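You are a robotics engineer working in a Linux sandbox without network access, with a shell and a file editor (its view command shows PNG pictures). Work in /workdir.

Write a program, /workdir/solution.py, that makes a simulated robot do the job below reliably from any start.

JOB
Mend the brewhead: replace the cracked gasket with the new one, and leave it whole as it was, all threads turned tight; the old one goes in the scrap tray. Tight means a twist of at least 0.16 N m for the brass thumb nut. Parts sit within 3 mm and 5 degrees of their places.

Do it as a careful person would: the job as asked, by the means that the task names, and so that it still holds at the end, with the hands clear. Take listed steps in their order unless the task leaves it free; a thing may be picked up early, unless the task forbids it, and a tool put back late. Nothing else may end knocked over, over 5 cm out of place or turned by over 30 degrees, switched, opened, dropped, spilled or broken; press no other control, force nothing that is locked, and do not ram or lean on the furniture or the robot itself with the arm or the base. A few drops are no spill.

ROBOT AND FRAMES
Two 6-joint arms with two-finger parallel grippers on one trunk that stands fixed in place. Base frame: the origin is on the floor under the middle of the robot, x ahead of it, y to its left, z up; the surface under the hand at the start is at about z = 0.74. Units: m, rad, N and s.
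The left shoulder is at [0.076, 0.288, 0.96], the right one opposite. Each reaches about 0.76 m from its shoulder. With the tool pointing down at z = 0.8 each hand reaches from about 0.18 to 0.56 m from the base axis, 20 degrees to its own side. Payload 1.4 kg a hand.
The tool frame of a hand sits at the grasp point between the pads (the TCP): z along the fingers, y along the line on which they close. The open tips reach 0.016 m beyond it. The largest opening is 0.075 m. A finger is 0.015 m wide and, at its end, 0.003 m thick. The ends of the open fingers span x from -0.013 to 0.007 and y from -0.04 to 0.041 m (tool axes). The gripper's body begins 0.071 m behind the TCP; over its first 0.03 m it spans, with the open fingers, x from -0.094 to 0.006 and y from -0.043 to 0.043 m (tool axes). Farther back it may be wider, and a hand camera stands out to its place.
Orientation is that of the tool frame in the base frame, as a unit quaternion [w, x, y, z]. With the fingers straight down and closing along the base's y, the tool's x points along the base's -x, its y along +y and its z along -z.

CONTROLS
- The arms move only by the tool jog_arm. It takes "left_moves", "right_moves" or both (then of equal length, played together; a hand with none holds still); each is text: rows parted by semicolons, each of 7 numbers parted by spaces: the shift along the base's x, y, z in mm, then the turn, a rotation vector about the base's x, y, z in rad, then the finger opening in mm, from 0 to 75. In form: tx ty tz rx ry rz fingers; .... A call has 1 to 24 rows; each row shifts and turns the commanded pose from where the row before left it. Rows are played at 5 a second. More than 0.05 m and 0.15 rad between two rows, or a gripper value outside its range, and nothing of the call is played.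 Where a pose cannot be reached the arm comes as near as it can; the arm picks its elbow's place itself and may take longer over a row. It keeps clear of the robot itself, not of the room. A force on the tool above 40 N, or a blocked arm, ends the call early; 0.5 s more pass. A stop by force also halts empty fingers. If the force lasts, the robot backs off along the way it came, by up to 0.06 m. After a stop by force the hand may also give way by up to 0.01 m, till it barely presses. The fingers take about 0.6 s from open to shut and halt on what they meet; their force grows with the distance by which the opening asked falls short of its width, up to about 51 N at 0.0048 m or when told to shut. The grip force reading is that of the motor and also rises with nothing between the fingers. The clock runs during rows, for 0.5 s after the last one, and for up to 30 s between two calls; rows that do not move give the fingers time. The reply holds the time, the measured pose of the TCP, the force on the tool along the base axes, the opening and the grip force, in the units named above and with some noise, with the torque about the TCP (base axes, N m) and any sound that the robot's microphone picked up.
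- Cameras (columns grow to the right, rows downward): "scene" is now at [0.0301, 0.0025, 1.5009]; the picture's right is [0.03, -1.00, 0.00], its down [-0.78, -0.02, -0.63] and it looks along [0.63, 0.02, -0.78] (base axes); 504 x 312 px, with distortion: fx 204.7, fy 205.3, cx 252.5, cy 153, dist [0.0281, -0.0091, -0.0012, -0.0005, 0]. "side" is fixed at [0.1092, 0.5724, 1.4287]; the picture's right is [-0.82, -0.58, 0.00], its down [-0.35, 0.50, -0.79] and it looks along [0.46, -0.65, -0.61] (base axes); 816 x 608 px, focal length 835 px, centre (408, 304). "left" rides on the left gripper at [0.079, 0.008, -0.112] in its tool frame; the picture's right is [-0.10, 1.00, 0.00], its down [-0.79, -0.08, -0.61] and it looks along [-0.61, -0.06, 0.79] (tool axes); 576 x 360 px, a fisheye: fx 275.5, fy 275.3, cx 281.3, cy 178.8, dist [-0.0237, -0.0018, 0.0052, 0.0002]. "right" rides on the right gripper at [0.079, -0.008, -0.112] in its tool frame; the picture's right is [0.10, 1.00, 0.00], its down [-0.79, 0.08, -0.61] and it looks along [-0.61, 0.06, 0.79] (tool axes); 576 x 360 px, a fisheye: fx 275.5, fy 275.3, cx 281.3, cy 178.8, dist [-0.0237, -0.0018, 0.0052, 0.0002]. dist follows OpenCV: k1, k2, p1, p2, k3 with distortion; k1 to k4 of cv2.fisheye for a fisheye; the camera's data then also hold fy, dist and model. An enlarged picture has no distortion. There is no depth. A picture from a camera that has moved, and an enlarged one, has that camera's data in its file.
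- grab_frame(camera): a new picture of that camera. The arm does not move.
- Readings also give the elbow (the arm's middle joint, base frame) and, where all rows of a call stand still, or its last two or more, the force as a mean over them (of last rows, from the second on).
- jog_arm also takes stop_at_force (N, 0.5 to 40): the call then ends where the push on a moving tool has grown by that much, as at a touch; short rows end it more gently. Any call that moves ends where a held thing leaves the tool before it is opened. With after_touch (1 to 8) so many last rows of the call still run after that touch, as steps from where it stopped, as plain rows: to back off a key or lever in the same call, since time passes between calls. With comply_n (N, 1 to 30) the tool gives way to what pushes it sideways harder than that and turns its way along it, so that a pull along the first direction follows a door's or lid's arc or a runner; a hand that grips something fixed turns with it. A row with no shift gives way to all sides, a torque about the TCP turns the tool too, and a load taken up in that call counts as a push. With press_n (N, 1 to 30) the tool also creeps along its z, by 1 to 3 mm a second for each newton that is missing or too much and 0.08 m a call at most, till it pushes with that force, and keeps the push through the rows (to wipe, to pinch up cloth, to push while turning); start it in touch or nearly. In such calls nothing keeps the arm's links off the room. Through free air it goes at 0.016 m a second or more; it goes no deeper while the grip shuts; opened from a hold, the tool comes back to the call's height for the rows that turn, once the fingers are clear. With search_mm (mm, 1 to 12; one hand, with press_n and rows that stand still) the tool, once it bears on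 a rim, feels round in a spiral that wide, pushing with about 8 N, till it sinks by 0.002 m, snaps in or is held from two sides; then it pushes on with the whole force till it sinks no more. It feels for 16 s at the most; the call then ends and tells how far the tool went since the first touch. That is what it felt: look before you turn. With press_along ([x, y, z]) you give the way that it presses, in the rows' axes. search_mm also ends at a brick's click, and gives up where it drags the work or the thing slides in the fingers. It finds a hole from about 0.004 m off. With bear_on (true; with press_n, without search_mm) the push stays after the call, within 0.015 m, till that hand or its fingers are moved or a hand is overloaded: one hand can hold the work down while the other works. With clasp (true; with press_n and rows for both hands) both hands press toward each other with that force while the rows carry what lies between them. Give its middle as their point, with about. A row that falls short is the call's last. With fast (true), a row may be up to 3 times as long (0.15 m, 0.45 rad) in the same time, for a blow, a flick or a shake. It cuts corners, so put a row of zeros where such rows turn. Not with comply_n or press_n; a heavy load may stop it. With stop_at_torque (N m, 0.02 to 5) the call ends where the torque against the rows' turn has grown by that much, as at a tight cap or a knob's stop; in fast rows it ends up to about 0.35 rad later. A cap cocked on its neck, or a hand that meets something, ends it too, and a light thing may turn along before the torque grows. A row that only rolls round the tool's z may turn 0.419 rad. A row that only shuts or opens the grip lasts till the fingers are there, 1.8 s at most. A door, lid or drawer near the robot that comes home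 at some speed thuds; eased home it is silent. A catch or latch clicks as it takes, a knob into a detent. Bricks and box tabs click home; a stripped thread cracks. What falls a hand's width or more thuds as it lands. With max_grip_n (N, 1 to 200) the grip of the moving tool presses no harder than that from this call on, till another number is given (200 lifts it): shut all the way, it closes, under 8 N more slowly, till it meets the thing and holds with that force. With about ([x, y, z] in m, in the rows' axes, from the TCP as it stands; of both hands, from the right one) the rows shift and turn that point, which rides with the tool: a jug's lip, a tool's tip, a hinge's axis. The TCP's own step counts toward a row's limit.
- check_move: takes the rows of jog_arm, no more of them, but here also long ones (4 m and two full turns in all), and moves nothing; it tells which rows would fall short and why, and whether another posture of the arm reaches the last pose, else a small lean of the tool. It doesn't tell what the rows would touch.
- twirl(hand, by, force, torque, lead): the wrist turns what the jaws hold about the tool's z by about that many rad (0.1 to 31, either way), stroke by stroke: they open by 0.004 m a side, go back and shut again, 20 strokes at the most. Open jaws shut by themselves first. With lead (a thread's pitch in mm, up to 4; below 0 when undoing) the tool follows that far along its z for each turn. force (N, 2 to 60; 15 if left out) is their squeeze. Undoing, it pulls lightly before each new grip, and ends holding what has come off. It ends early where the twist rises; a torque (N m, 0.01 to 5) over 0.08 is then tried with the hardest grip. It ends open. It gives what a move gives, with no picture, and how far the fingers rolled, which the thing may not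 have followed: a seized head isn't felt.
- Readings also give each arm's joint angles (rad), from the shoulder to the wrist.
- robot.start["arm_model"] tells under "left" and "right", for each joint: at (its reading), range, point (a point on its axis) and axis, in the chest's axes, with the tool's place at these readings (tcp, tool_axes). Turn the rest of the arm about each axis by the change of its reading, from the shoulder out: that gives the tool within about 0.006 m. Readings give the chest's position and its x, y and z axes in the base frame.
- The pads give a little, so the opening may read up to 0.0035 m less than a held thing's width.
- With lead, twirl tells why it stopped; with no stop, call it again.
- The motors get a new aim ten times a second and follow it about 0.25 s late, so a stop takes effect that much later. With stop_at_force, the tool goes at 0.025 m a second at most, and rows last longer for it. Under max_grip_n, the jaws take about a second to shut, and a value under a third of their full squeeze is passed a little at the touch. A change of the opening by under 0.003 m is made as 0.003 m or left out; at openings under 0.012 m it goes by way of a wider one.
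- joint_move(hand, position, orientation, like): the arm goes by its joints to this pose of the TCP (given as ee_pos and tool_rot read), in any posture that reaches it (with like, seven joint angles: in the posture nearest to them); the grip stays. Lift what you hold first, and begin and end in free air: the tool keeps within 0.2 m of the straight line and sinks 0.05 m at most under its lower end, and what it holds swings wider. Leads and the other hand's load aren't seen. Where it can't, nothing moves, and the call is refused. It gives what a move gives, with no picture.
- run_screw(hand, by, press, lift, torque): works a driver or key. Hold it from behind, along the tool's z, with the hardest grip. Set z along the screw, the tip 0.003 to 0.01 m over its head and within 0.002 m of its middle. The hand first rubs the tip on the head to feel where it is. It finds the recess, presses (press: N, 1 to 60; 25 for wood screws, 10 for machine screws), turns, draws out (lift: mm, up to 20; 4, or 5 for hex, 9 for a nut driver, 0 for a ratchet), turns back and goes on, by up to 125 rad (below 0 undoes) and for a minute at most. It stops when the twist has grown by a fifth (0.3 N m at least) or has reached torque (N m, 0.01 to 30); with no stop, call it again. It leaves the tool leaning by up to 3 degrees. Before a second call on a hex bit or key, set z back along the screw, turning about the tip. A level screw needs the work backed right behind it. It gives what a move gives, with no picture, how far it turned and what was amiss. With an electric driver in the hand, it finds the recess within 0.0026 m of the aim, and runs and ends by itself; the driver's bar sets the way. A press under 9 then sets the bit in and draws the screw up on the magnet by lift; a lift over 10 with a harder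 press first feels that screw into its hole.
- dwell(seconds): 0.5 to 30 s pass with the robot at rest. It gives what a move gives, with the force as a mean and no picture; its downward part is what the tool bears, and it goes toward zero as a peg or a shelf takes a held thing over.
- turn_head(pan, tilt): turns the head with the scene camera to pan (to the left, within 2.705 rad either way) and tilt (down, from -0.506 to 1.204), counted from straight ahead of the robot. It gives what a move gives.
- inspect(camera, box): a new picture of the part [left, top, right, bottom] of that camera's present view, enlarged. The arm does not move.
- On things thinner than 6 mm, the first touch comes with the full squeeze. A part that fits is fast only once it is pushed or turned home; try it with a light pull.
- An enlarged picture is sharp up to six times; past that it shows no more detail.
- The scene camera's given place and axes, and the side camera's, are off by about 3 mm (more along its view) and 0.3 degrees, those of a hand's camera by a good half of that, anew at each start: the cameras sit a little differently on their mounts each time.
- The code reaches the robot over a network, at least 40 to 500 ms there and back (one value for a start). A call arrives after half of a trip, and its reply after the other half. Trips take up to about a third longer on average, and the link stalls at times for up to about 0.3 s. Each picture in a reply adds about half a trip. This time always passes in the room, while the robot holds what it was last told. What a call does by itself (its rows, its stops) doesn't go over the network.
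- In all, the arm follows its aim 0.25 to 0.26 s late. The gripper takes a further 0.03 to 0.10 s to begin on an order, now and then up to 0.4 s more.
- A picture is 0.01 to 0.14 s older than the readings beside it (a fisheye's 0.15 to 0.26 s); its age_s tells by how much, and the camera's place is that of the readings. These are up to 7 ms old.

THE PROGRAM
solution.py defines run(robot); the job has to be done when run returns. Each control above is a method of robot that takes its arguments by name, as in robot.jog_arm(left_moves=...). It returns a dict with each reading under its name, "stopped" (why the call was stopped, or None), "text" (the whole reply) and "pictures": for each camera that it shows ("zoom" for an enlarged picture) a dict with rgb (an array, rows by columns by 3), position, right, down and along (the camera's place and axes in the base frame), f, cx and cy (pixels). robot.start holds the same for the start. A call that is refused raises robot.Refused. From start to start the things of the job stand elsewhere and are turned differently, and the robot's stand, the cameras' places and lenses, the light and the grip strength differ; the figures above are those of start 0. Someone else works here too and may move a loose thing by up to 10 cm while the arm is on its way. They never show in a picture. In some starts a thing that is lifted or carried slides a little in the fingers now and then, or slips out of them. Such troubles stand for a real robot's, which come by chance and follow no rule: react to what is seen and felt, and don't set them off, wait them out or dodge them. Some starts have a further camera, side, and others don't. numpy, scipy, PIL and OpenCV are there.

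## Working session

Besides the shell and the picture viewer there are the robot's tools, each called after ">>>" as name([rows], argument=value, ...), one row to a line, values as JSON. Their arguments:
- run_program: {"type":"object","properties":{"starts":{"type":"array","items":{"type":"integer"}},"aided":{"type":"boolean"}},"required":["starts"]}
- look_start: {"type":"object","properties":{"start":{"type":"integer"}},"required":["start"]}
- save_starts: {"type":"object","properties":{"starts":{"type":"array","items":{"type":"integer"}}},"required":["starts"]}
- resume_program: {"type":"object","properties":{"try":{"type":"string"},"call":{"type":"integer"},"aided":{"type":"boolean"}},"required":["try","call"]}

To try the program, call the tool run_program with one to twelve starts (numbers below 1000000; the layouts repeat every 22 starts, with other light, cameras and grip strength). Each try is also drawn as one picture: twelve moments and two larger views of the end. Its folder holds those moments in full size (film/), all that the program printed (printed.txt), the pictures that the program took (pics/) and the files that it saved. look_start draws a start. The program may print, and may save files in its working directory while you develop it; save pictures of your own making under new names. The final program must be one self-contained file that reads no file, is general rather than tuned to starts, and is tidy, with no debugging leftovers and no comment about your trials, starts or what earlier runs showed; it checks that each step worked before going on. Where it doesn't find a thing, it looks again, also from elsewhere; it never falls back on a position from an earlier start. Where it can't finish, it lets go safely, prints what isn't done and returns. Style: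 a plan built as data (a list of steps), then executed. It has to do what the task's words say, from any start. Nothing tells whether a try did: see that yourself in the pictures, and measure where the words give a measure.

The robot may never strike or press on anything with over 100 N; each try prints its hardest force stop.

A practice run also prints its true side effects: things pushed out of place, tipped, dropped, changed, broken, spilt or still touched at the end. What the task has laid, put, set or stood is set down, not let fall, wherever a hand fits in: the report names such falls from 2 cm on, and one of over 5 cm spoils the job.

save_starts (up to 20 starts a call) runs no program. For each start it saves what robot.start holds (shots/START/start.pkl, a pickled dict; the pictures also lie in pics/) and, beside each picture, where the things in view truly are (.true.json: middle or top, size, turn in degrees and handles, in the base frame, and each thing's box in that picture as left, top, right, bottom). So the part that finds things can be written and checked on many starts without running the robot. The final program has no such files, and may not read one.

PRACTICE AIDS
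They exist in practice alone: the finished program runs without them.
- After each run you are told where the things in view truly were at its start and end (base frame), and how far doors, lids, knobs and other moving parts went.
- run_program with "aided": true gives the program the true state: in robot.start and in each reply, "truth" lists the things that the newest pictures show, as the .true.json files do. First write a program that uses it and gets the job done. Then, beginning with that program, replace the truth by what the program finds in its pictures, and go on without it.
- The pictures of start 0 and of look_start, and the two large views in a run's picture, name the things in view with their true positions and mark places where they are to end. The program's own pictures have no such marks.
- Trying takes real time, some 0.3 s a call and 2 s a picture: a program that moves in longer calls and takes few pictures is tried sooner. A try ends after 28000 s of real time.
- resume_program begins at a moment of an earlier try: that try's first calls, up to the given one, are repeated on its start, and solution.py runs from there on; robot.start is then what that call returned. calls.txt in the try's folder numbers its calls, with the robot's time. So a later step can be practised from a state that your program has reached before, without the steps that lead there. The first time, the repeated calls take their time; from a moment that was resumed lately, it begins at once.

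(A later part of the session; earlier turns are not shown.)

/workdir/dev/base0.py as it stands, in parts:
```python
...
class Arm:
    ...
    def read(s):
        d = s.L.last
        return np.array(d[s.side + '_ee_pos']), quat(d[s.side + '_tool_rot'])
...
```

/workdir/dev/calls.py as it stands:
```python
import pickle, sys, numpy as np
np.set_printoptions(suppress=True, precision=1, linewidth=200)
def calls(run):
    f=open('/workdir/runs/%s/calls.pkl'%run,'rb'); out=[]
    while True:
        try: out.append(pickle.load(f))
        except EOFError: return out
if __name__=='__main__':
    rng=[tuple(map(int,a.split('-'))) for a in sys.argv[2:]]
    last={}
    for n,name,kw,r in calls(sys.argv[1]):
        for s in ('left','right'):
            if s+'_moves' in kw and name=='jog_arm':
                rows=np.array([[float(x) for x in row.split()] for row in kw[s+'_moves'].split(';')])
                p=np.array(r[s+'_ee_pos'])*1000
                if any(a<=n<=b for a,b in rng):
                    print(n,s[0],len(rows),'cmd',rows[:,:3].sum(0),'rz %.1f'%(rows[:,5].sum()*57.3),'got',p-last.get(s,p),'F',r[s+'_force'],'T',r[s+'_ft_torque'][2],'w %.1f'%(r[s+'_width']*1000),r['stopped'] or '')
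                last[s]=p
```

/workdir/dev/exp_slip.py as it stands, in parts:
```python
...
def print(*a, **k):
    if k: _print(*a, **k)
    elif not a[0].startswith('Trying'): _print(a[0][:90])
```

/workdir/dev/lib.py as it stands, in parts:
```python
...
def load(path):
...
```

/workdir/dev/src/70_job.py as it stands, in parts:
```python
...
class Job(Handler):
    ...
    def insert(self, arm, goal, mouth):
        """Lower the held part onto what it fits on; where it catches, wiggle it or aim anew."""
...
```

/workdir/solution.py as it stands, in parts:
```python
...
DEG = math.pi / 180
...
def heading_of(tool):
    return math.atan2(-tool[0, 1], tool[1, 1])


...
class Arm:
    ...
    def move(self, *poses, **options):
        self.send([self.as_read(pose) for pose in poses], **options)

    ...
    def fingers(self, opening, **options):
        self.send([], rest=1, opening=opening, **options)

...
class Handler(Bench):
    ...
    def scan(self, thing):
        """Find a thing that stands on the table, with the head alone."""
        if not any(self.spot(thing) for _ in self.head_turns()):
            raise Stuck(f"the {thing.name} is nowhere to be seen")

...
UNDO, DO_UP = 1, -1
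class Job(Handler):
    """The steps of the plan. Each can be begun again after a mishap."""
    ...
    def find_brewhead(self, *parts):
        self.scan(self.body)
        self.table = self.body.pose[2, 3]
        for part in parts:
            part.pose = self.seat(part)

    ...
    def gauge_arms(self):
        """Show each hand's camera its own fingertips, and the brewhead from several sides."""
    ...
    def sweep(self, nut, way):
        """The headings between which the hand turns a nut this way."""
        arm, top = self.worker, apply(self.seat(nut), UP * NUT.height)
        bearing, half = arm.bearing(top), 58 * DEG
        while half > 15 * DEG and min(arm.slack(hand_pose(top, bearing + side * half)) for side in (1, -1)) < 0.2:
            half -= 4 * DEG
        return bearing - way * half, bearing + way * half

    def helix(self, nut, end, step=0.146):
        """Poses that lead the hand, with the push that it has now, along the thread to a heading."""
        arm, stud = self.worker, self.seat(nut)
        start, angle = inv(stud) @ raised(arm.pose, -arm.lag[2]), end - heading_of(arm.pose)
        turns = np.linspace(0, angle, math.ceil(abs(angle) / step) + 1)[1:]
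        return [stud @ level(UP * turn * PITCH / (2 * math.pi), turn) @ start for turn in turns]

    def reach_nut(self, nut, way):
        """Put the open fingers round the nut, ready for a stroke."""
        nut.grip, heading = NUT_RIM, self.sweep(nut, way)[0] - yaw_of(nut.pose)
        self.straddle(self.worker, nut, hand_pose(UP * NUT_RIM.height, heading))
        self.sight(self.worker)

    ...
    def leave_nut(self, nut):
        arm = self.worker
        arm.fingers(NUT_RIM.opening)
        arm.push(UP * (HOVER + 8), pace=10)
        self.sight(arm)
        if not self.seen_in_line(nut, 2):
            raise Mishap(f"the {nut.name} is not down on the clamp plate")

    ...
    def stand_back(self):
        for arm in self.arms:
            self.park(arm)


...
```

>>> run_program(starts=[12,13,14,15,16,17,18,19,20,21])

```text
start 12: the program ran to its end; ended at 1756 s after 876 calls; force stops 0; side effects: none; picture: runs/020_start12/film.png
truly, at the start (base frame, m): new gasket middle [0.505, -0.051, 0.746], turned -103.0 degrees; shower screen middle [0.55, 0.13, 0.807], turned -90.0 degrees; black clamp plate middle [0.55, 0.13, 0.81], turned -90.0 degrees; brass thumb nut middle [0.55, 0.176, 0.824], turned -90.0 degrees; brass thumb nut middle [0.55, 0.084, 0.824], turned -90.0 degrees; cracked gasket middle [0.55, 0.13, 0.796], turned -90.0 degrees; scrap tray top [0.55, -0.19, 0.744], turned -90.0 degrees; scrap tray middle [0.55, -0.19, 0.752], turned -90.0 degrees
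truly, at the end (base frame, m): new gasket middle [0.551, 0.13, 0.796], turned -106.0 degrees; shower screen middle [0.55, 0.13, 0.807], turned -88.0 degrees; black clamp plate middle [0.549, 0.13, 0.81], turned -90.0 degrees; brass thumb nut middle [0.55, 0.176, 0.824], turned -13.0 degrees; brass thumb nut middle [0.55, 0.084, 0.824], turned -9.0 degrees; cracked gasket middle [0.554, -0.19, 0.75], turned -89.0 degrees; scrap tray top [0.551, -0.19, 0.744], turned -90.0 degrees; scrap tray middle [0.551, -0.19, 0.752], turned -90.0 degrees
Trying to take off the first thumb nut: stopped in row 2 (left hand): the held thing left the tool; the commanded pose is now the measured one.
Trying to screw on the second thumb nut: the second thumb nut was not where it was expected.
The brewhead is mended, and the cracked gasket lies in the scrap tray.

start 13: the program ran to its end; ended at 1425 s after 843 calls; force stops 0; side effects: none; picture: runs/020_start13/film.png
truly, at the start (base frame, m): new gasket middle [0.488, -0.059, 0.746], turned -58.0 degrees; shower screen middle [0.55, 0.13, 0.807], turned -90.0 degrees; black clamp plate middle [0.55, 0.13, 0.81], turned -90.0 degrees; brass thumb nut middle [0.55, 0.176, 0.824], turned -90.0 degrees; brass thumb nut middle [0.55, 0.084, 0.824], turned -90.0 degrees; cracked gasket middle [0.55, 0.13, 0.796], turned -90.0 degrees; scrap tray top [0.55, -0.19, 0.744], turned -90.0 degrees; scrap tray middle [0.55, -0.19, 0.752], turned -90.0 degrees; leaflet middle [0.736, 0.101, 0.873], turned -96.0 degrees
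truly, at the end (base frame, m): new gasket middle [0.551, 0.13, 0.796], turned -54.0 degrees; shower screen middle [0.551, 0.13, 0.807], turned -90.0 degrees; black clamp plate middle [0.55, 0.13, 0.81], turned -89.0 degrees; brass thumb nut middle [0.55, 0.176, 0.824], turned 65.0 degrees; brass thumb nut middle [0.55, 0.084, 0.824], turned 74.0 degrees; cracked gasket middle [0.553, -0.192, 0.75], turned -91.0 degrees; scrap tray top [0.551, -0.19, 0.744], turned -90.0 degrees; scrap tray middle [0.551, -0.19, 0.752], turned -90.0 degrees
Trying to take off the clamp plate: the clamp plate has not come up with the hand.
Trying to put the cracked gasket in the scrap tray: the cracked gasket was not where it was expected.
The brewhead is mended, and the cracked gasket lies in the scrap tray.

start 14: the program ran to its end; ended at 1550 s after 865 calls; force stops 0; side effects: none; picture: runs/020_start14/film.png
truly, at the start (base frame, m): new gasket middle [0.48, -0.025, 0.746], turned -121.0 degrees; shower screen middle [0.55, 0.13, 0.807], turned -90.0 degrees; black clamp plate middle [0.55, 0.13, 0.81], turned -90.0 degrees; brass thumb nut middle [0.55, 0.176, 0.824], turned -90.0 degrees; brass thumb nut middle [0.55, 0.084, 0.824], turned -90.0 degrees; cracked gasket middle [0.55, 0.13, 0.796], turned -90.0 degrees; scrap tray top [0.55, -0.19, 0.744], turned -90.0 degrees; scrap tray middle [0.55, -0.19, 0.752], turned -90.0 degrees
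truly, at the end (base frame, m): new gasket middle [0.551, 0.13, 0.796], turned -123.0 degrees; shower screen middle [0.551, 0.13, 0.807], turned -86.0 degrees; black clamp plate middle [0.55, 0.13, 0.81], turned -90.0 degrees; brass thumb nut middle [0.55, 0.176, 0.824], turned 67.0 degrees; brass thumb nut middle [0.55, 0.084, 0.824], turned 64.0 degrees; cracked gasket middle [0.553, -0.192, 0.75], turned -92.0 degrees; scrap tray top [0.55, -0.19, 0.744], turned -90.0 degrees; scrap tray middle [0.55, -0.19, 0.752], turned -90.0 degrees
Trying to take off the clamp plate: the clamp plate has not come up with the hand.
The brewhead is mended, and the cracked gasket lies in the scrap tray.

start 15: the program ran to its end; ended at 1412 s after 871 calls; force stops 0; side effects: none; picture: runs/020_start15/film.png
truly, at the start (base frame, m): new gasket middle [0.475, 0.0, 0.746], turned -54.0 degrees; shower screen middle [0.55, 0.13, 0.807], turned -90.0 degrees; black clamp plate middle [0.55, 0.13, 0.81], turned -90.0 degrees; brass thumb nut middle [0.55, 0.176, 0.824], turned -90.0 degrees; brass thumb nut middle [0.55, 0.084, 0.824], turned -90.0 degrees; cracked gasket middle [0.55, 0.13, 0.796], turned -90.0 degrees; scrap tray top [0.55, -0.19, 0.744], turned -90.0 degrees; scrap tray middle [0.55, -0.19, 0.752], turned -90.0 degrees
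truly, at the end (base frame, m): new gasket middle [0.551, 0.13, 0.796], turned -57.0 degrees; shower screen middle [0.551, 0.13, 0.807], turned -87.0 degrees; black clamp plate middle [0.55, 0.131, 0.81], turned -90.0 degrees; brass thumb nut middle [0.55, 0.176, 0.824], turned -24.0 degrees; brass thumb nut middle [0.55, 0.084, 0.824], turned -19.0 degrees; cracked gasket middle [0.551, -0.189, 0.75], turned -91.0 degrees; scrap tray top [0.55, -0.19, 0.744], turned -90.0 degrees; scrap tray middle [0.55, -0.19, 0.752], turned -90.0 degrees
Trying to take off the shower screen: stopped in row 1 (left hand): the held thing left the tool; the commanded pose is now the measured one.
The brewhead is mended, and the cracked gasket lies in the scrap tray.

start 16: the program ran to its end; ended at 1467 s after 794 calls; force stops 0; side effects: none; picture: runs/020_start16/film.png
truly, at the start (base frame, m): new gasket middle [0.492, -0.017, 0.746], turned -116.0 degrees; shower screen middle [0.55, 0.13, 0.807], turned -90.0 degrees; black clamp plate middle [0.55, 0.13, 0.81], turned -90.0 degrees; brass thumb nut middle [0.55, 0.176, 0.824], turned -90.0 degrees; brass thumb nut middle [0.55, 0.084, 0.824], turned -90.0 degrees; cracked gasket middle [0.55, 0.13, 0.796], turned -90.0 degrees; scrap tray top [0.55, -0.19, 0.744], turned -90.0 degrees; scrap tray middle [0.55, -0.19, 0.752], turned -90.0 degrees
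truly, at the end (base frame, m): new gasket middle [0.551, 0.13, 0.796], turned -119.0 degrees; shower screen middle [0.551, 0.13, 0.807], turned -89.0 degrees; black clamp plate middle [0.551, 0.13, 0.81], turned -90.0 degrees; brass thumb nut middle [0.55, 0.176, 0.824], turned 66.0 degrees; brass thumb nut middle [0.55, 0.084, 0.824], turned 55.0 degrees; cracked gasket middle [0.552, -0.194, 0.75], turned -88.0 degrees; scrap tray top [0.55, -0.19, 0.744], turned -90.0 degrees; scrap tray middle [0.55, -0.19, 0.752], turned -90.0 degrees
The brewhead is mended, and the cracked gasket lies in the scrap tray.

start 17: the program ran to its end; ended at 1559 s after 811 calls; force stops 0; side effects: none; picture: runs/020_start17/film.png
truly, at the start (base frame, m): new gasket middle [0.477, -0.067, 0.746], turned -58.0 degrees; shower screen middle [0.55, 0.13, 0.807], turned -90.0 degrees; black clamp plate middle [0.55, 0.13, 0.81], turned -90.0 degrees; brass thumb nut middle [0.55, 0.176, 0.824], turned -90.0 degrees; brass thumb nut middle [0.55, 0.084, 0.824], turned -90.0 degrees; cracked gasket middle [0.55, 0.13, 0.796], turned -90.0 degrees; scrap tray top [0.55, -0.19, 0.744], turned -90.0 degrees; scrap tray middle [0.55, -0.19, 0.752], turned -90.0 degrees
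truly, at the end (base frame, m): new gasket middle [0.551, 0.13, 0.796], turned -61.0 degrees; shower screen middle [0.551, 0.13, 0.807], turned -89.0 degrees; black clamp plate middle [0.551, 0.131, 0.81], turned -90.0 degrees; brass thumb nut middle [0.55, 0.176, 0.824], turned 72.0 degrees; brass thumb nut middle [0.55, 0.084, 0.824], turned 56.0 degrees; cracked gasket middle [0.549, -0.193, 0.75], turned -92.0 degrees; scrap tray top [0.551, -0.19, 0.744], turned -90.0 degrees; scrap tray middle [0.551, -0.19, 0.752], turned -90.0 degrees
Trying to put the cracked gasket in the scrap tray: the cracked gasket was not where it was expected.
The brewhead is mended, and the cracked gasket lies in the scrap tray.

start 18: the program ran to its end; ended at 1552 s after 773 calls; force stops 0; side effects: none; picture: runs/020_start18/film.png
truly, at the start (base frame, m): new gasket middle [0.461, -0.048, 0.746], turned -119.0 degrees; shower screen middle [0.55, 0.13, 0.807], turned -90.0 degrees; black clamp plate middle [0.55, 0.13, 0.81], turned -90.0 degrees; brass thumb nut middle [0.55, 0.176, 0.824], turned -90.0 degrees; brass thumb nut middle [0.55, 0.084, 0.824], turned -90.0 degrees; cracked gasket middle [0.55, 0.13, 0.796], turned -90.0 degrees; scrap tray top [0.55, -0.19, 0.744], turned -90.0 degrees; scrap tray middle [0.55, -0.19, 0.752], turned -90.0 degrees
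truly, at the end (base frame, m): new gasket middle [0.55, 0.13, 0.796], turned -123.0 degrees; shower screen middle [0.551, 0.13, 0.807], turned -89.0 degrees; black clamp plate middle [0.551, 0.131, 0.81], turned -90.0 degrees; brass thumb nut middle [0.55, 0.176, 0.824], turned 66.0 degrees; brass thumb nut middle [0.55, 0.084, 0.824], turned 39.0 degrees; cracked gasket middle [0.552, -0.194, 0.75], turned -91.0 degrees; scrap tray top [0.55, -0.19, 0.744], turned -90.0 degrees; scrap tray middle [0.55, -0.19, 0.752], turned -90.0 degrees
The brewhead is mended, and the cracked gasket lies in the scrap tray.

start 19: the program ran to its end; ended at 1599 s after 824 calls; force stops 0; side effects: none; picture: runs/020_start19/film.png
truly, at the start (base frame, m): new gasket middle [0.464, -0.033, 0.746], turned -122.0 degrees; shower screen middle [0.55, 0.13, 0.807], turned -90.0 degrees; black clamp plate middle [0.55, 0.13, 0.81], turned -90.0 degrees; brass thumb nut middle [0.55, 0.176, 0.824], turned -90.0 degrees; brass thumb nut middle [0.55, 0.084, 0.824], turned -90.0 degrees; cracked gasket middle [0.55, 0.13, 0.796], turned -90.0 degrees; scrap tray top [0.55, -0.19, 0.744], turned -90.0 degrees; scrap tray middle [0.55, -0.19, 0.752], turned -90.0 degrees
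truly, at the end (base frame, m): new gasket middle [0.551, 0.13, 0.796], turned -124.0 degrees; shower screen middle [0.551, 0.13, 0.807], turned -89.0 degrees; black clamp plate middle [0.55, 0.131, 0.81], turned -89.0 degrees; brass thumb nut middle [0.55, 0.176, 0.824], turned -26.0 degrees; brass thumb nut middle [0.55, 0.084, 0.824], turned 72.0 degrees; cracked gasket middle [0.55, -0.195, 0.75], turned -98.0 degrees; scrap tray top [0.55, -0.19, 0.744], turned -90.0 degrees; scrap tray middle [0.55, -0.19, 0.752], turned -90.0 degrees
The brewhead is mended, and the cracked gasket lies in the scrap tray.

start 20: the program ran to its end; ended at 1649 s after 803 calls; force stops 0; side effects: none; picture: runs/020_start20/film.png
truly, at the start (base frame, m): new gasket middle [0.457, -0.056, 0.746], turned -113.0 degrees; shower screen middle [0.55, 0.13, 0.807], turned -90.0 degrees; black clamp plate middle [0.55, 0.13, 0.81], turned -90.0 degrees; brass thumb nut middle [0.55, 0.176, 0.824], turned -90.0 degrees; brass thumb nut middle [0.55, 0.084, 0.824], turned -90.0 degrees; cracked gasket middle [0.55, 0.13, 0.796], turned -90.0 degrees; scrap tray top [0.55, -0.19, 0.744], turned -90.0 degrees; scrap tray middle [0.55, -0.19, 0.752], turned -90.0 degrees
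truly, at the end (base frame, m): new gasket middle [0.551, 0.13, 0.796], turned -116.0 degrees; shower screen middle [0.551, 0.13, 0.807], turned -89.0 degrees; black clamp plate middle [0.55, 0.131, 0.81], turned -89.0 degrees; brass thumb nut middle [0.55, 0.176, 0.824], turned 66.0 degrees; brass thumb nut middle [0.55, 0.084, 0.824], turned 39.0 degrees; cracked gasket middle [0.557, -0.191, 0.75], turned -93.0 degrees; scrap tray top [0.552, -0.189, 0.744], turned -90.0 degrees; scrap tray middle [0.552, -0.189, 0.752], turned -90.0 degrees
The brewhead is mended, and the cracked gasket lies in the scrap tray.

start 21: the program ran to its end; ended at 1561 s after 815 calls; force stops 0; side effects: none; picture: runs/020_start21/film.png
truly, at the start (base frame, m): new gasket middle [0.46, -0.054, 0.746], turned -118.0 degrees; shower screen middle [0.55, 0.13, 0.807], turned -90.0 degrees; black clamp plate middle [0.55, 0.13, 0.81], turned -90.0 degrees; brass thumb nut middle [0.55, 0.176, 0.824], turned -90.0 degrees; brass thumb nut middle [0.55, 0.084, 0.824], turned -90.0 degrees; cracked gasket middle [0.55, 0.13, 0.796], turned -90.0 degrees; scrap tray top [0.55, -0.19, 0.744], turned -90.0 degrees; scrap tray middle [0.55, -0.19, 0.752], turned -90.0 degrees
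truly, at the end (base frame, m): new gasket middle [0.551, 0.13, 0.796], turned -118.0 degrees; shower screen middle [0.551, 0.13, 0.807], turned -89.0 degrees; black clamp plate middle [0.55, 0.13, 0.81], turned -90.0 degrees; brass thumb nut middle [0.55, 0.176, 0.824], turned 80.0 degrees; brass thumb nut middle [0.55, 0.084, 0.824], turned 54.0 degrees; cracked gasket middle [0.552, -0.193, 0.75], turned -95.0 degrees; scrap tray top [0.551, -0.19, 0.744], turned -90.0 degrees; scrap tray middle [0.551, -0.19, 0.752], turned -90.0 degrees
Trying to put the clamp plate back: the clamp plate was not where it was expected.
The brewhead is mended, and the cracked gasket lies in the scrap tray.
```

```bash
cd /workdir; ls runs/020_start12 | head; tail -n 22 runs/020_start12/calls.txt | cut -c1-260; cat dev/tw.py
```

```text
calls.txt
film
film.png
pics
printed.txt
solution.py
855 1726.2 s inspect
856 1728.6 s jog_arm
857 1729.8 s jog_arm
858 1730.8 s jog_arm
859 1732.0 s jog_arm
860 1733.1 s jog_arm
861 1734.2 s jog_arm
862 1735.3 s jog_arm
863 1736.4 s jog_arm
864 1737.5 s jog_arm
865 1738.7 s jog_arm
866 1739.8 s jog_arm
867 1740.9 s jog_arm
868 1742.0 s jog_arm
869 1743.2 s jog_arm
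870 1744.4 s jog_arm
871 1745.5 s jog_arm
872 1747.0 s jog_arm
873 1748.7 s jog_arm
874 1749.5 s inspect
875 1750.7 s inspect
876 1755.8 s jog_arm
import sys,glob; sys.path.insert(0,'/workdir/dev')
from calls import calls
import pickle
for run in sorted(glob.glob('/workdir/runs/%s_start*'%sys.argv[1])):
  run=run.split('/')[-1]; C=list(calls(run)); print(run[9:],end=': ')
  for st in (14,15):
    a=pickle.load(open('/workdir/runs/%s/state%02d.pkl'%(run,st),'rb'))['call']; b=pickle.load(open('/workdir/runs/%s/state%02d.pkl'%(run,st+1),'rb'))['call']
    print(*['%.0f'%(100*r['left_ft_torque'][2]) for n,name,kw,r in C if a<n<=b and name=='jog_arm' and r['left_width']<.03],end=' | ')
  print()
```

View /workdir/runs/020_start12/film.png

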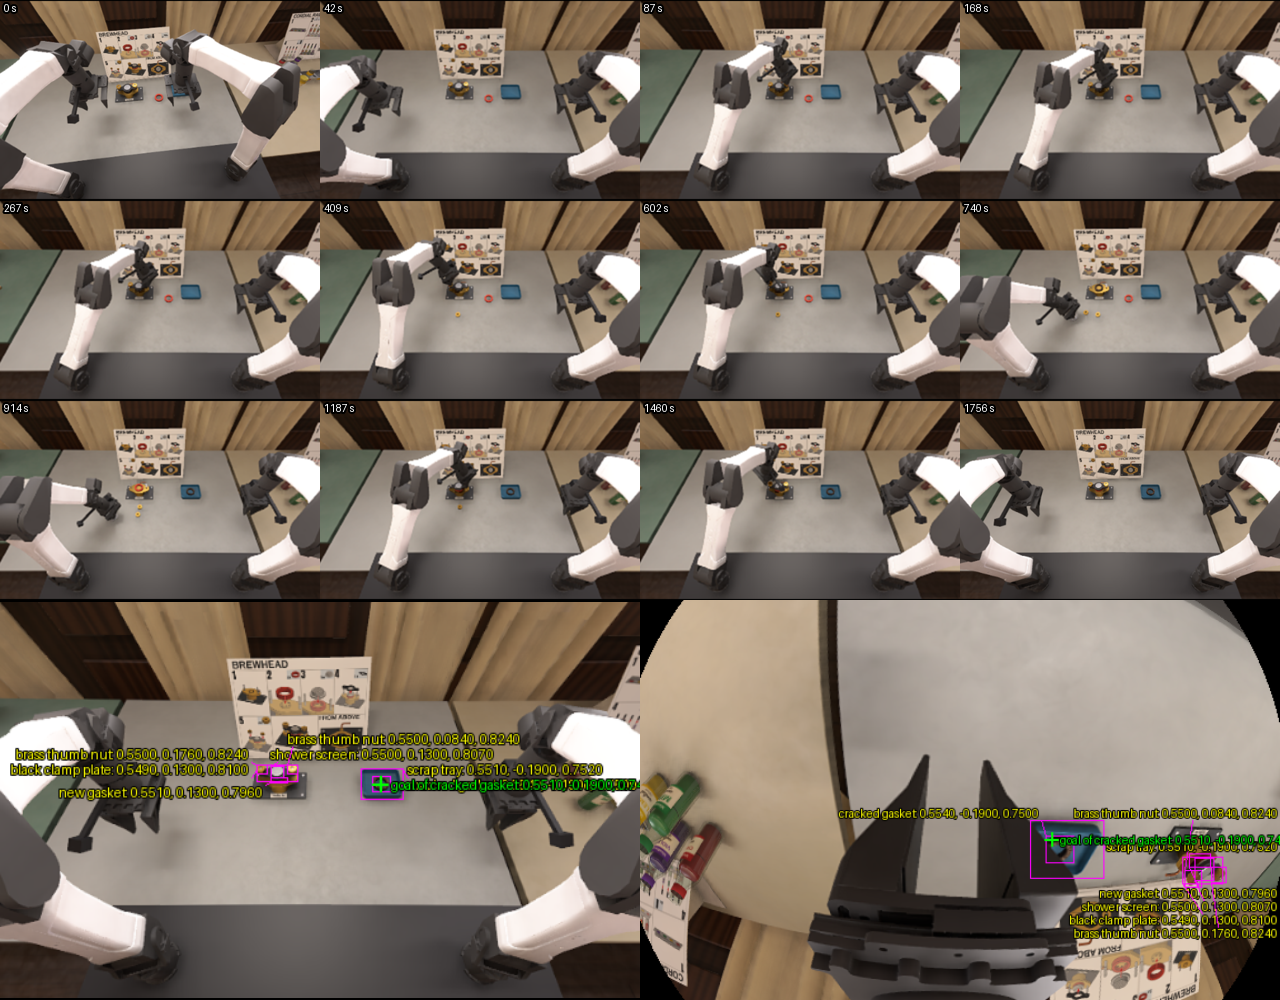

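```bash
cd /workdir; cp solution.py dev/final_020.py; cmp solution.py runs/020_start12/solution.py && echo same; cat dev/hooks.py; for s in 12 18 19; do tail -n 1 runs/020_start$s/calls.txt; done
```

```text
same
# ---------------------------------------------------------------- development hooks
import pickle as _pk, os as _os, sys as _sys, time as _time
np.set_printoptions(suppress=True, precision=2, linewidth=200)
class _Dev:
    n = 0; t = 0; truth = {}; k = 0; cpu = 0
def note(*a):
    a = [round(float(x), 2) if isinstance(x, (float, np.floating)) else x for x in a]
    print('[%d %.0fs]' % (_Dev.n, _Dev.t), *a, file=open('notes.txt', 'a'))
def d6(e): return np.r_[e[:3], e[3:] / DEG].round(1)
def desc(p): return '%s yaw %.1f tilt %.1f' % (p[:3, 3].round(1), yaw_of(p) / DEG, tilt_of(p) / DEG)
def truth(word):
    return ' '.join('%s y%s t%s' % ([round(c * 1000) for c in t['centre']], t['yaw'], t['tilt']) for t in _Dev.truth if word in t['name'] and 'centre' in t)
class Spy:
    def __init__(s, r): s.r = r; s.start = r.start; s.Refused = r.Refused
    def __getstate__(s): return {}
    def __setstate__(s, d): pass
    def __getattr__(s, name):
        if name.startswith('__') or name == 'r': raise AttributeError(name)
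        def call(**kw):
            out = getattr(s.r, name)(**kw); _Dev.n += 1
            _Dev.t = out.get('time_s', _Dev.t); _Dev.truth = out.get('truth', _Dev.truth)
            _pk.dump((_Dev.n, name, kw, {k: v for k, v in out.items() if k != 'pictures'}), open('calls.pkl', 'ab'))
            odd = [l for l in out['text'].split('\n') if not l.startswith(('time_s', 'left_', 'right_', 'chest', 'head pan', 'left joints', 'right joints', 'taken')) and 'times; it has' not in l]
            if name != 'check_move' and (odd or out['stopped']): note('   REPLY', name, odd, out['stopped'] if not odd else '')
            return out
        return call
def overlay(view, shape, pose):
    im = np.ascontiguousarray(np.clip(view.rgb, 0, 255).astype(np.uint8))
    z = 2 if im.shape[1] < 300 else 1
    im = cv2.resize(im, None, fx=z, fy=z, interpolation=cv2.INTER_CUBIC)
    pts, tg = view.outline(shape, pose)
    if len(pts):
        px, nr = view.trace(pose, pts, tg); off, w = view.nearest_edges(px, nr, 3)
        for p, o, ww in zip(px, off, w):
            cv2.circle(im, tuple(int(v) for v in np.round(((p + .5) * z - .5) * 16)), 14, (0, 255, 0) if abs(o) < max(1, .33 * view.per_mm) and ww > .1 else (255, 0, 255), -1, cv2.LINE_AA, 4)
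    return im
def shape_name(shape):
    return next((k for k, v in globals().items() if v is shape), 'x')
_find = View.find
def _spy_find(self, shape, guesses, doubt, span, tries=3, **k):
    t = _time.process_time()
    m = _find(self, shape, guesses, doubt, span, tries, **k)
    if getattr(_Dev, 'off', False): return m
    _Dev.k += 1; name = 'f%04d_%03d_%s' % (_Dev.n, _Dev.k, shape_name(shape))
    cv2.imwrite(name + '.jpg', overlay(self, shape, m.pose)[..., ::-1])
    _pk.dump(dict(rgb=np.round(self.rgb).astype(np.uint8), f=self.f, centre=self.centre, per_mm=self.per_mm, camera=self.camera, shape=shape_name(shape), guesses=guesses, doubt=doubt, span=span, tries=tries, pose=m.pose, score=m.score, truth=_Dev.truth,
                  screens=[(shape_name(s) if shape_name(s) != 'x' else s.solids, p) for s, p in self.screens]), open(name + '.pkl', 'wb'))
    note('   find', name, 'score %.2f' % m.score, 'moved', d6(offset(m.pose, guesses[0])), 'sd', None if m.spread is None else np.sqrt(np.diag(m.spread))[:3], '%.1fs' % (_time.process_time() - t))
    return m
View.find = _spy_find



WORD = {'new gasket': 'new', 'cracked gasket': 'cracked', 'shower screen': 'screen', 'clamp plate': 'clamp', 'first thumb nut': 'nut', 'second thumb nut': 'nut', 'scrap tray': 'tray', 'brewhead': 'zzz'}
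def state_of(job, t):
    if t.pose is None: return t.name + ' unknown'
    fix = shift(550, 130, 740) @ inv(job.body.pose) if t is not job.body else np.eye(4)
    return '%s %s y%.0f t%.1f | %s' % (t.name, apply(fix, t.middle).round(1), yaw_of(fix @ t.pose) / DEG, tilt_of(t.pose) / DEG, truth(WORD[t.name]))
def wrap_method(cls, name, after):
    inner = getattr(cls, name)
    def outer(self, *a, **k):
        try: out = inner(self, *a, **k)
        except (Mishap, Stuck) as e:
            if not getattr(e, 'told', 0): note('RAISED in', name, repr(e)); e.told = 1
            raise
        text = after(self, out, *a, **k)
        if text is not None: note(name, *text)
        return out
    setattr(cls, name, outer)
wrap_method(Bench, 'see', lambda s, o, arm, t, *a, **k: (o, state_of(s, t)))
wrap_method(Bench, 'spot', lambda s, o, t, *a, **k: (o, state_of(s, t)))
wrap_method(Handler, 'search', lambda s, o, t, *a, **k: ('FOUND', state_of(s, t)))
wrap_method(Bench, 'likely_places', lambda s, o, t, *a, **k: (t.name, [(round(p[0]), round(p[1])) for p in o]))
wrap_method(Bench, 'check_hold', lambda s, o, arm, *a, **k: ('w', arm.width, state_of(s, arm.load)))
wrap_method(Arm, 'sink', lambda s, o, g, *a, **k: (o, d6(offset(s.pose, g)), 'pressure', s.pressure, 'F', s.force, 'idle', s.idle_force, 'trail', d6(s.trail)))
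wrap_method(Arm, 'trim', lambda s, o, g, *a, **k: (d6(offset(s.pose, g)),))
wrap_method(Arm, 'send', lambda s, o, *a, **k: None)
wrap_method(Arm, 'find_own_fingertips', lambda s, o: (o, s.mount[:3, 3] - s.told_mount[:3, 3]))
wrap_method(Handler, 'best_hold', lambda s, o, arm, p, g, lean, *a, **k: (arm.side, p.name, g.width, round(lean / DEG), None if o is None else round(heading_of(p.pose @ o) / DEG)))
wrap_method(Arm, 'reaches', lambda s, o, p: None if o else (o, desc(p)))
_strokes = Job.strokes
def _spy_strokes(self, nut, way, count):
    a = self.worker
    for end in _strokes(self, nut, way, count):
        miss, lag = offset(a.pose, self.stance(nut, self.sweep(nut, way)[0]))[:3].round(1), a.lag[:3].round(1); z = a.pose[2, 3]
        try: yield end
        finally: note('stroke miss', miss, 'lag', lag, '->', d6(a.lag), 'dz', a.pose[2, 3] - z, 'w', a.width, 'F', a.force, 'T', a.twist)
Job.strokes = _spy_strokes
_leave = Job.leave_nut
def _spy_leave(self, nut):
    a = self.worker; note('leave_nut T', a.twist, 'idle', self.idle_twist, 'lag', d6(a.lag), 'turned', round((self.sweep(nut, DO_UP)[0] - heading_of(a.pose)) / DEG), truth('nut')); return _leave(self, nut)
Job.leave_nut = _spy_leave
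def _map(s, o, *a, **k):
    im = np.clip(np.exp(o[0]) * 140, 0, 255).astype(np.uint8)
    cv2.imwrite('map%04d.png' % _Dev.n, np.r_[im, im * ~o[1][..., None]][::-1, ::-1, ::-1])
wrap_method(Bench, 'plan_view', _map)
def _mishap_init(self, text): Exception.__init__(self, text); self.told = 1; note('MISHAP', text)
Mishap.__init__ = _mishap_init
_carry = carry_out
def snapshot(job):
    things = list(job.things.values())
    def flat(d):
        out = {}
        for k, v in d.items():
            if k in ('robot', 'arms', 'things', 'reply', 'cells', 'colours'): continue
            if isinstance(v, Thing): v = ('THING', v.name)
            if isinstance(v, dict) and 'rgb' in v: v = dict(v, rgb=np.zeros(np.shape(v['rgb'])[:2] + (0,), np.uint8))
            out[k] = v
        return out
    return dict(job=flat(job.__dict__), arms=[flat(a.__dict__) for a in job.arms], things={t.name: {k: v for k, v in t.__dict__.items() if k in ('pose', 'lost')} for t in things})
def carry_out(job, step, *a, **k):
    i = [s[0] for s in PLAN].index(step[0])
    note('==== STEP', i + globals().get('FIRST', 0), step[0])
    _pk.dump(dict(snapshot(job), call=_Dev.n, step=step[0], start={k: v for k, v in job.robot.start.items() if k != 'pictures'}), open('state%02d.pkl' % (i + globals().get('FIRST', 0)), 'wb'))
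    step = (step[0], getattr(Job, step[1].__name__), *step[2:])
    try: return _carry(job, step, *a, **k)
    except Exception as e:
        import traceback; note('FAILED', traceback.format_exc()[-1500:] if not isinstance(e, Stuck) else repr(e)); raise
def resume_from(blob):
    import base64, zlib
    st = _pk.loads(zlib.decompress(base64.b64decode(blob)))
    globals()['FIRST'] = [s[0] for s in PLAN].index(st['step'])
    del PLAN[:FIRST]
    init = Job.__init__
    def new_init(self, robot):
        now = robot.start
        robot.start = dict(st['start'], pictures={a['side']: a['lens'] for a in st['arms']})
        init(self, robot); _Dev.n = st['call']
        def fill(o, d):
            for k, v in d.items(): setattr(o, k, self.things[v[1]] if isinstance(v, tuple) and len(v) == 2 and isinstance(v[0], str) and v[0] == 'THING' else v)
        fill(self, st['job'])
        for a, d in zip(self.arms, st['arms']): fill(a, d)
        for n, d in st['things'].items(): fill(self.things[n], d)
    Job.__init__ = new_init
_run = run
def run(robot):
    _run(Spy(robot))
876 1755.8 s jog_arm
773 1552.3 s jog_arm
824 1598.6 s jog_arm
```

```bash
cd /workdir; python3 - <<'E'
import pickle,glob
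st=pickle.load(open(sorted(glob.glob('runs/018_start*'))[0]+'/state00.pkl','rb'))['start']
import json, numpy as np
am=json.loads(json.dumps(st['arm_model'],default=lambda a:np.asarray(a).tolist()))
src=open('dev/final_020.py').read()+'''
def run(robot):
    pics={s: robot.grab_frame(camera=s)["pictures"][s] for s in ("left","right")}
    robot.start=dict({"arm_model": %r}, **robot.start); robot.start["pictures"]=pics
    job=Job(robot); T=job.things
    job.find_brewhead(*(T[n] for n in ("new gasket","shower screen","clamp plate","first thumb nut","second thumb nut")))
    job.scan(T["scrap tray"]); job.gauge_arms(); arm=job.worker
    def yaws():
        tr=robot.grab_frame(camera="left")["truth"]
        return [(round(t["centre"][1]*1000), t["yaw"]) for t in tr if "nut" in t["name"] and "centre" in t]
    for n in ("first thumb nut","second thumb nut"):
        nut=T[n]; job.reach_nut(nut, DO_UP); before=yaws(); end=job.sweep(nut, DO_UP)[1]
        arm.fingers(0, max_grip_n=200); h0=heading_of(arm.pose); log=[]
        for pose in job.helix(nut, end, 2.5*DEG):
            arm.move(pose); log.append("%%.2f@%%.0f" %% (arm.twist, (h0-heading_of(arm.pose))/DEG))
            if arm.twist > 0.33: break
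        job.leave_nut(nut)
        print(n, "before", before, "after", yaws(), *log)
    job.stand_back()
''' % am
open('solution.py','w').write(src); compile(src,'s','exec')
E
```

```text
(no output)
```

>>> resume_program(try="020_start19", call=824, aided=true)

```text
start 19: the program ran to its end; ended at 1698 s after 69 calls; force stops 0; side effects: none; picture: runs/021_start19/film.png
truly, at the start (base frame, m): new gasket middle [0.464, -0.033, 0.746], turned -122.0 degrees; shower screen middle [0.55, 0.13, 0.807], turned -90.0 degrees; black clamp plate middle [0.55, 0.13, 0.81], turned -90.0 degrees; brass thumb nut middle [0.55, 0.176, 0.824], turned -90.0 degrees; brass thumb nut middle [0.55, 0.084, 0.824], turned -90.0 degrees; cracked gasket middle [0.55, 0.13, 0.796], turned -90.0 degrees; scrap tray top [0.55, -0.19, 0.744], turned -90.0 degrees; scrap tray middle [0.55, -0.19, 0.752], turned -90.0 degrees
truly, at the end (base frame, m): new gasket middle [0.551, 0.13, 0.796], turned -124.0 degrees; shower screen middle [0.551, 0.13, 0.807], turned -89.0 degrees; black clamp plate middle [0.55, 0.131, 0.81], turned -89.0 degrees; brass thumb nut middle [0.55, 0.176, 0.824], turned -26.0 degrees; brass thumb nut middle [0.55, 0.084, 0.824], turned 72.0 degrees; cracked gasket middle [0.55, -0.195, 0.75], turned -98.0 degrees; scrap tray top [0.55, -0.19, 0.744], turned -90.0 degrees; scrap tray middle [0.55, -0.19, 0.752], turned -90.0 degrees
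first thumb nut before [(176, -26.0), (84, 72.0)] after [(176, -26.0), (84, 72.0)] 0.45@1
second thumb nut before [(176, -26.0), (84, 72.0)] after [(176, -26.0), (84, 72.0)] 0.34@2
```

```bash
cd /workdir; cp dev/final_020.py solution.py; cd dev; python3 tw.py 018; cd ..; python3 - <<'E'
import itertools
for s in range(12,22):
    L=[l.split() for l in open('/workdir/runs/020_start%d/calls.txt'%s) if l[0].isdigit()]
    g=[(k,len(list(v))) for k,v in itertools.groupby(L[-75:],key=lambda l:l[3])]
    print(s,' '.join(('j%d'%n if k=='jog_arm' else 'i'*n if k=='inspect' else k) for k,n in g[-20:]))
E
```

```text
110: 12 i j2 i j2 i j3 ii j1 ii j12 i j9 ii j1 ii j11 i j18 ii j1
13 i j2 i j2 i j3 ii j1 ii j7 i j16 ii j1 ii j7 i j10 ii j1
14 i j2 i j2 i j3 ii j1 ii j8 i j10 ii j1 ii j9 i j21 ii j1
15 ii j1 ii j7 i j36 ii j1 ii j8 i j9 ii j1
16 i j2 i j2 i j3 ii j1 ii j7 i j11 ii j1 ii j7 i j13 ii j1
17 i j2 i j2 i j3 ii j1 ii j8 i j10 ii j1 ii j8 i j11 ii j1
18 i j2 i j2 i j3 ii j1 ii j11 i j11 ii j1 ii j10 i j13 ii j1
19 i j2 i j2 i j3 ii j1 ii j7 i j16 ii j1 ii j9 i j10 ii j1
20 i j2 i j2 i j3 ii j1 ii j6 i j10 ii j1 ii j8 i j10 ii j1
21 i j2 i j2 i j3 ii j1 ii j6 i j11 ii j1 ii j11 i j17 ii j1Traceback (most recent call last):
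  File "/workdir/dev/tw.py", line 7, in <module>
    a=pickle.load(open('/workdir/runs/%s/state%02d.pkl'%(run,st),'rb'))['call']; b=pickle.load(open('/workdir/runs/%s/state%02d.pkl'%(run,st+1),'rb'))['call']
                                                                                               ~~~~^^^^^^^^^^^^^^^^^^^^^^^^^^^^^^^^^^^^^^^^^^^^^^^^^^
FileNotFoundError: [Errno 2] No such file or directory: '/workdir/runs/018_start110/state15.pkl'
```

```bash
cd /workdir/dev; ls ../runs/018_start110/state* | xargs -n1 basename | tr '\n' ' '; echo; cat > tw2.py <<'E'
import sys,glob,pickle; sys.path.insert(0,'/workdir/dev')
from calls import calls
import numpy as np, math
from scipy.spatial.transform import Rotation as R
def head(r):
    w,x,y,z=r['left_tool_rot']; m=R.from_quat([x,y,z,w]).as_matrix(); return math.degrees(math.atan2(-m[0,1],m[1,1]))
for run in sorted(glob.glob('/workdir/runs/%s_start*'%sys.argv[1])):
    C=list(calls(run.split('/')[-1])); print(run.split('start')[-1],end=': ')
    on=False
    for n,name,kw,r in C:
        if name!='jog_arm': continue
        if kw.get('max_grip_n')==200: on=True; h0=head(r); out=[]
        if on and r['left_width']>.032: on=False; print(*out,'(%.0f deg)'%(h0-h),end=' | ')
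        if on: out.append('%.0f'%(100*r['left_ft_torque'][2])); h=head(r)
    print()
E
python3 tw2.py 018
```

```text
state00.pkl state01.pkl state02.pkl state03.pkl state04.pkl state05.pkl state06.pkl state07.pkl state08.pkl state09.pkl state10.pkl state11.pkl state12.pkl state13.pkl state14.pkl 
110: 1 19 21 27 31 29 48 (11 deg) | 21 24 30 34 33 33 30 58 (14 deg) | 
111: 1 23 16 31 30 28 37 33 68 (16 deg) | 5 23 21 24 25 29 28 33 28 39 52 (21 deg) | 
113: 1 18 22 14 27 28 35 31 44 (17 deg) | 5 18 21 29 30 24 32 32 72 (16 deg) | 
114: -1 19 24 30 27 27 30 36 64 (16 deg) | 5 18 29 27 27 29 31 63 (14 deg) | 
115: 8 23 29 34 26 25 38 59 (13 deg) | 6 23 23 28 30 28 35 33 31 63 (19 deg) | 
116: 12 26 27 31 36 37 34 53 (13 deg) | 12 16 20 19 22 25 29 36 30 32 50 (22 deg) | 
117: -2 23 19 30 27 35 35 33 67 (16 deg) | 3 25 23 33 31 36 38 51 (14 deg) | 
118: 0 20 28 23 27 34 32 42 66 (15 deg) | 15 17 28 24 26 31 35 32 66 (16 deg) | 
119: 4 25 27 30 30 36 30 68 (13 deg) | 0 13 19 25 21 21 27 34 31 33 57 (22 deg) | 
120: -13 7 26 24 21 30 32 28 33 33 55 (22 deg) | 7 19 22 31 23 34 35 32 62 (16 deg) | 
68: -7 19 26 26 33 29 31 57 (13 deg) | 4 27 24 28 20 13 11 -2 15 25 37 33 31 57 (28 deg) | 
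99: 4 19 22 25 27 32 34 37 51 (17 deg) | -1 19 20 23 26 26 29 40 34 49 (19 deg) | 
```

```bash
cd /workdir; cmp solution.py runs/020_start21/solution.py && echo "solution.py is the tested version"; grep -nE "open\(|pickle|truth|imwrite" solution.py; wc -l solution.py
```

```text
solution.py is the tested version
1557 solution.py
```

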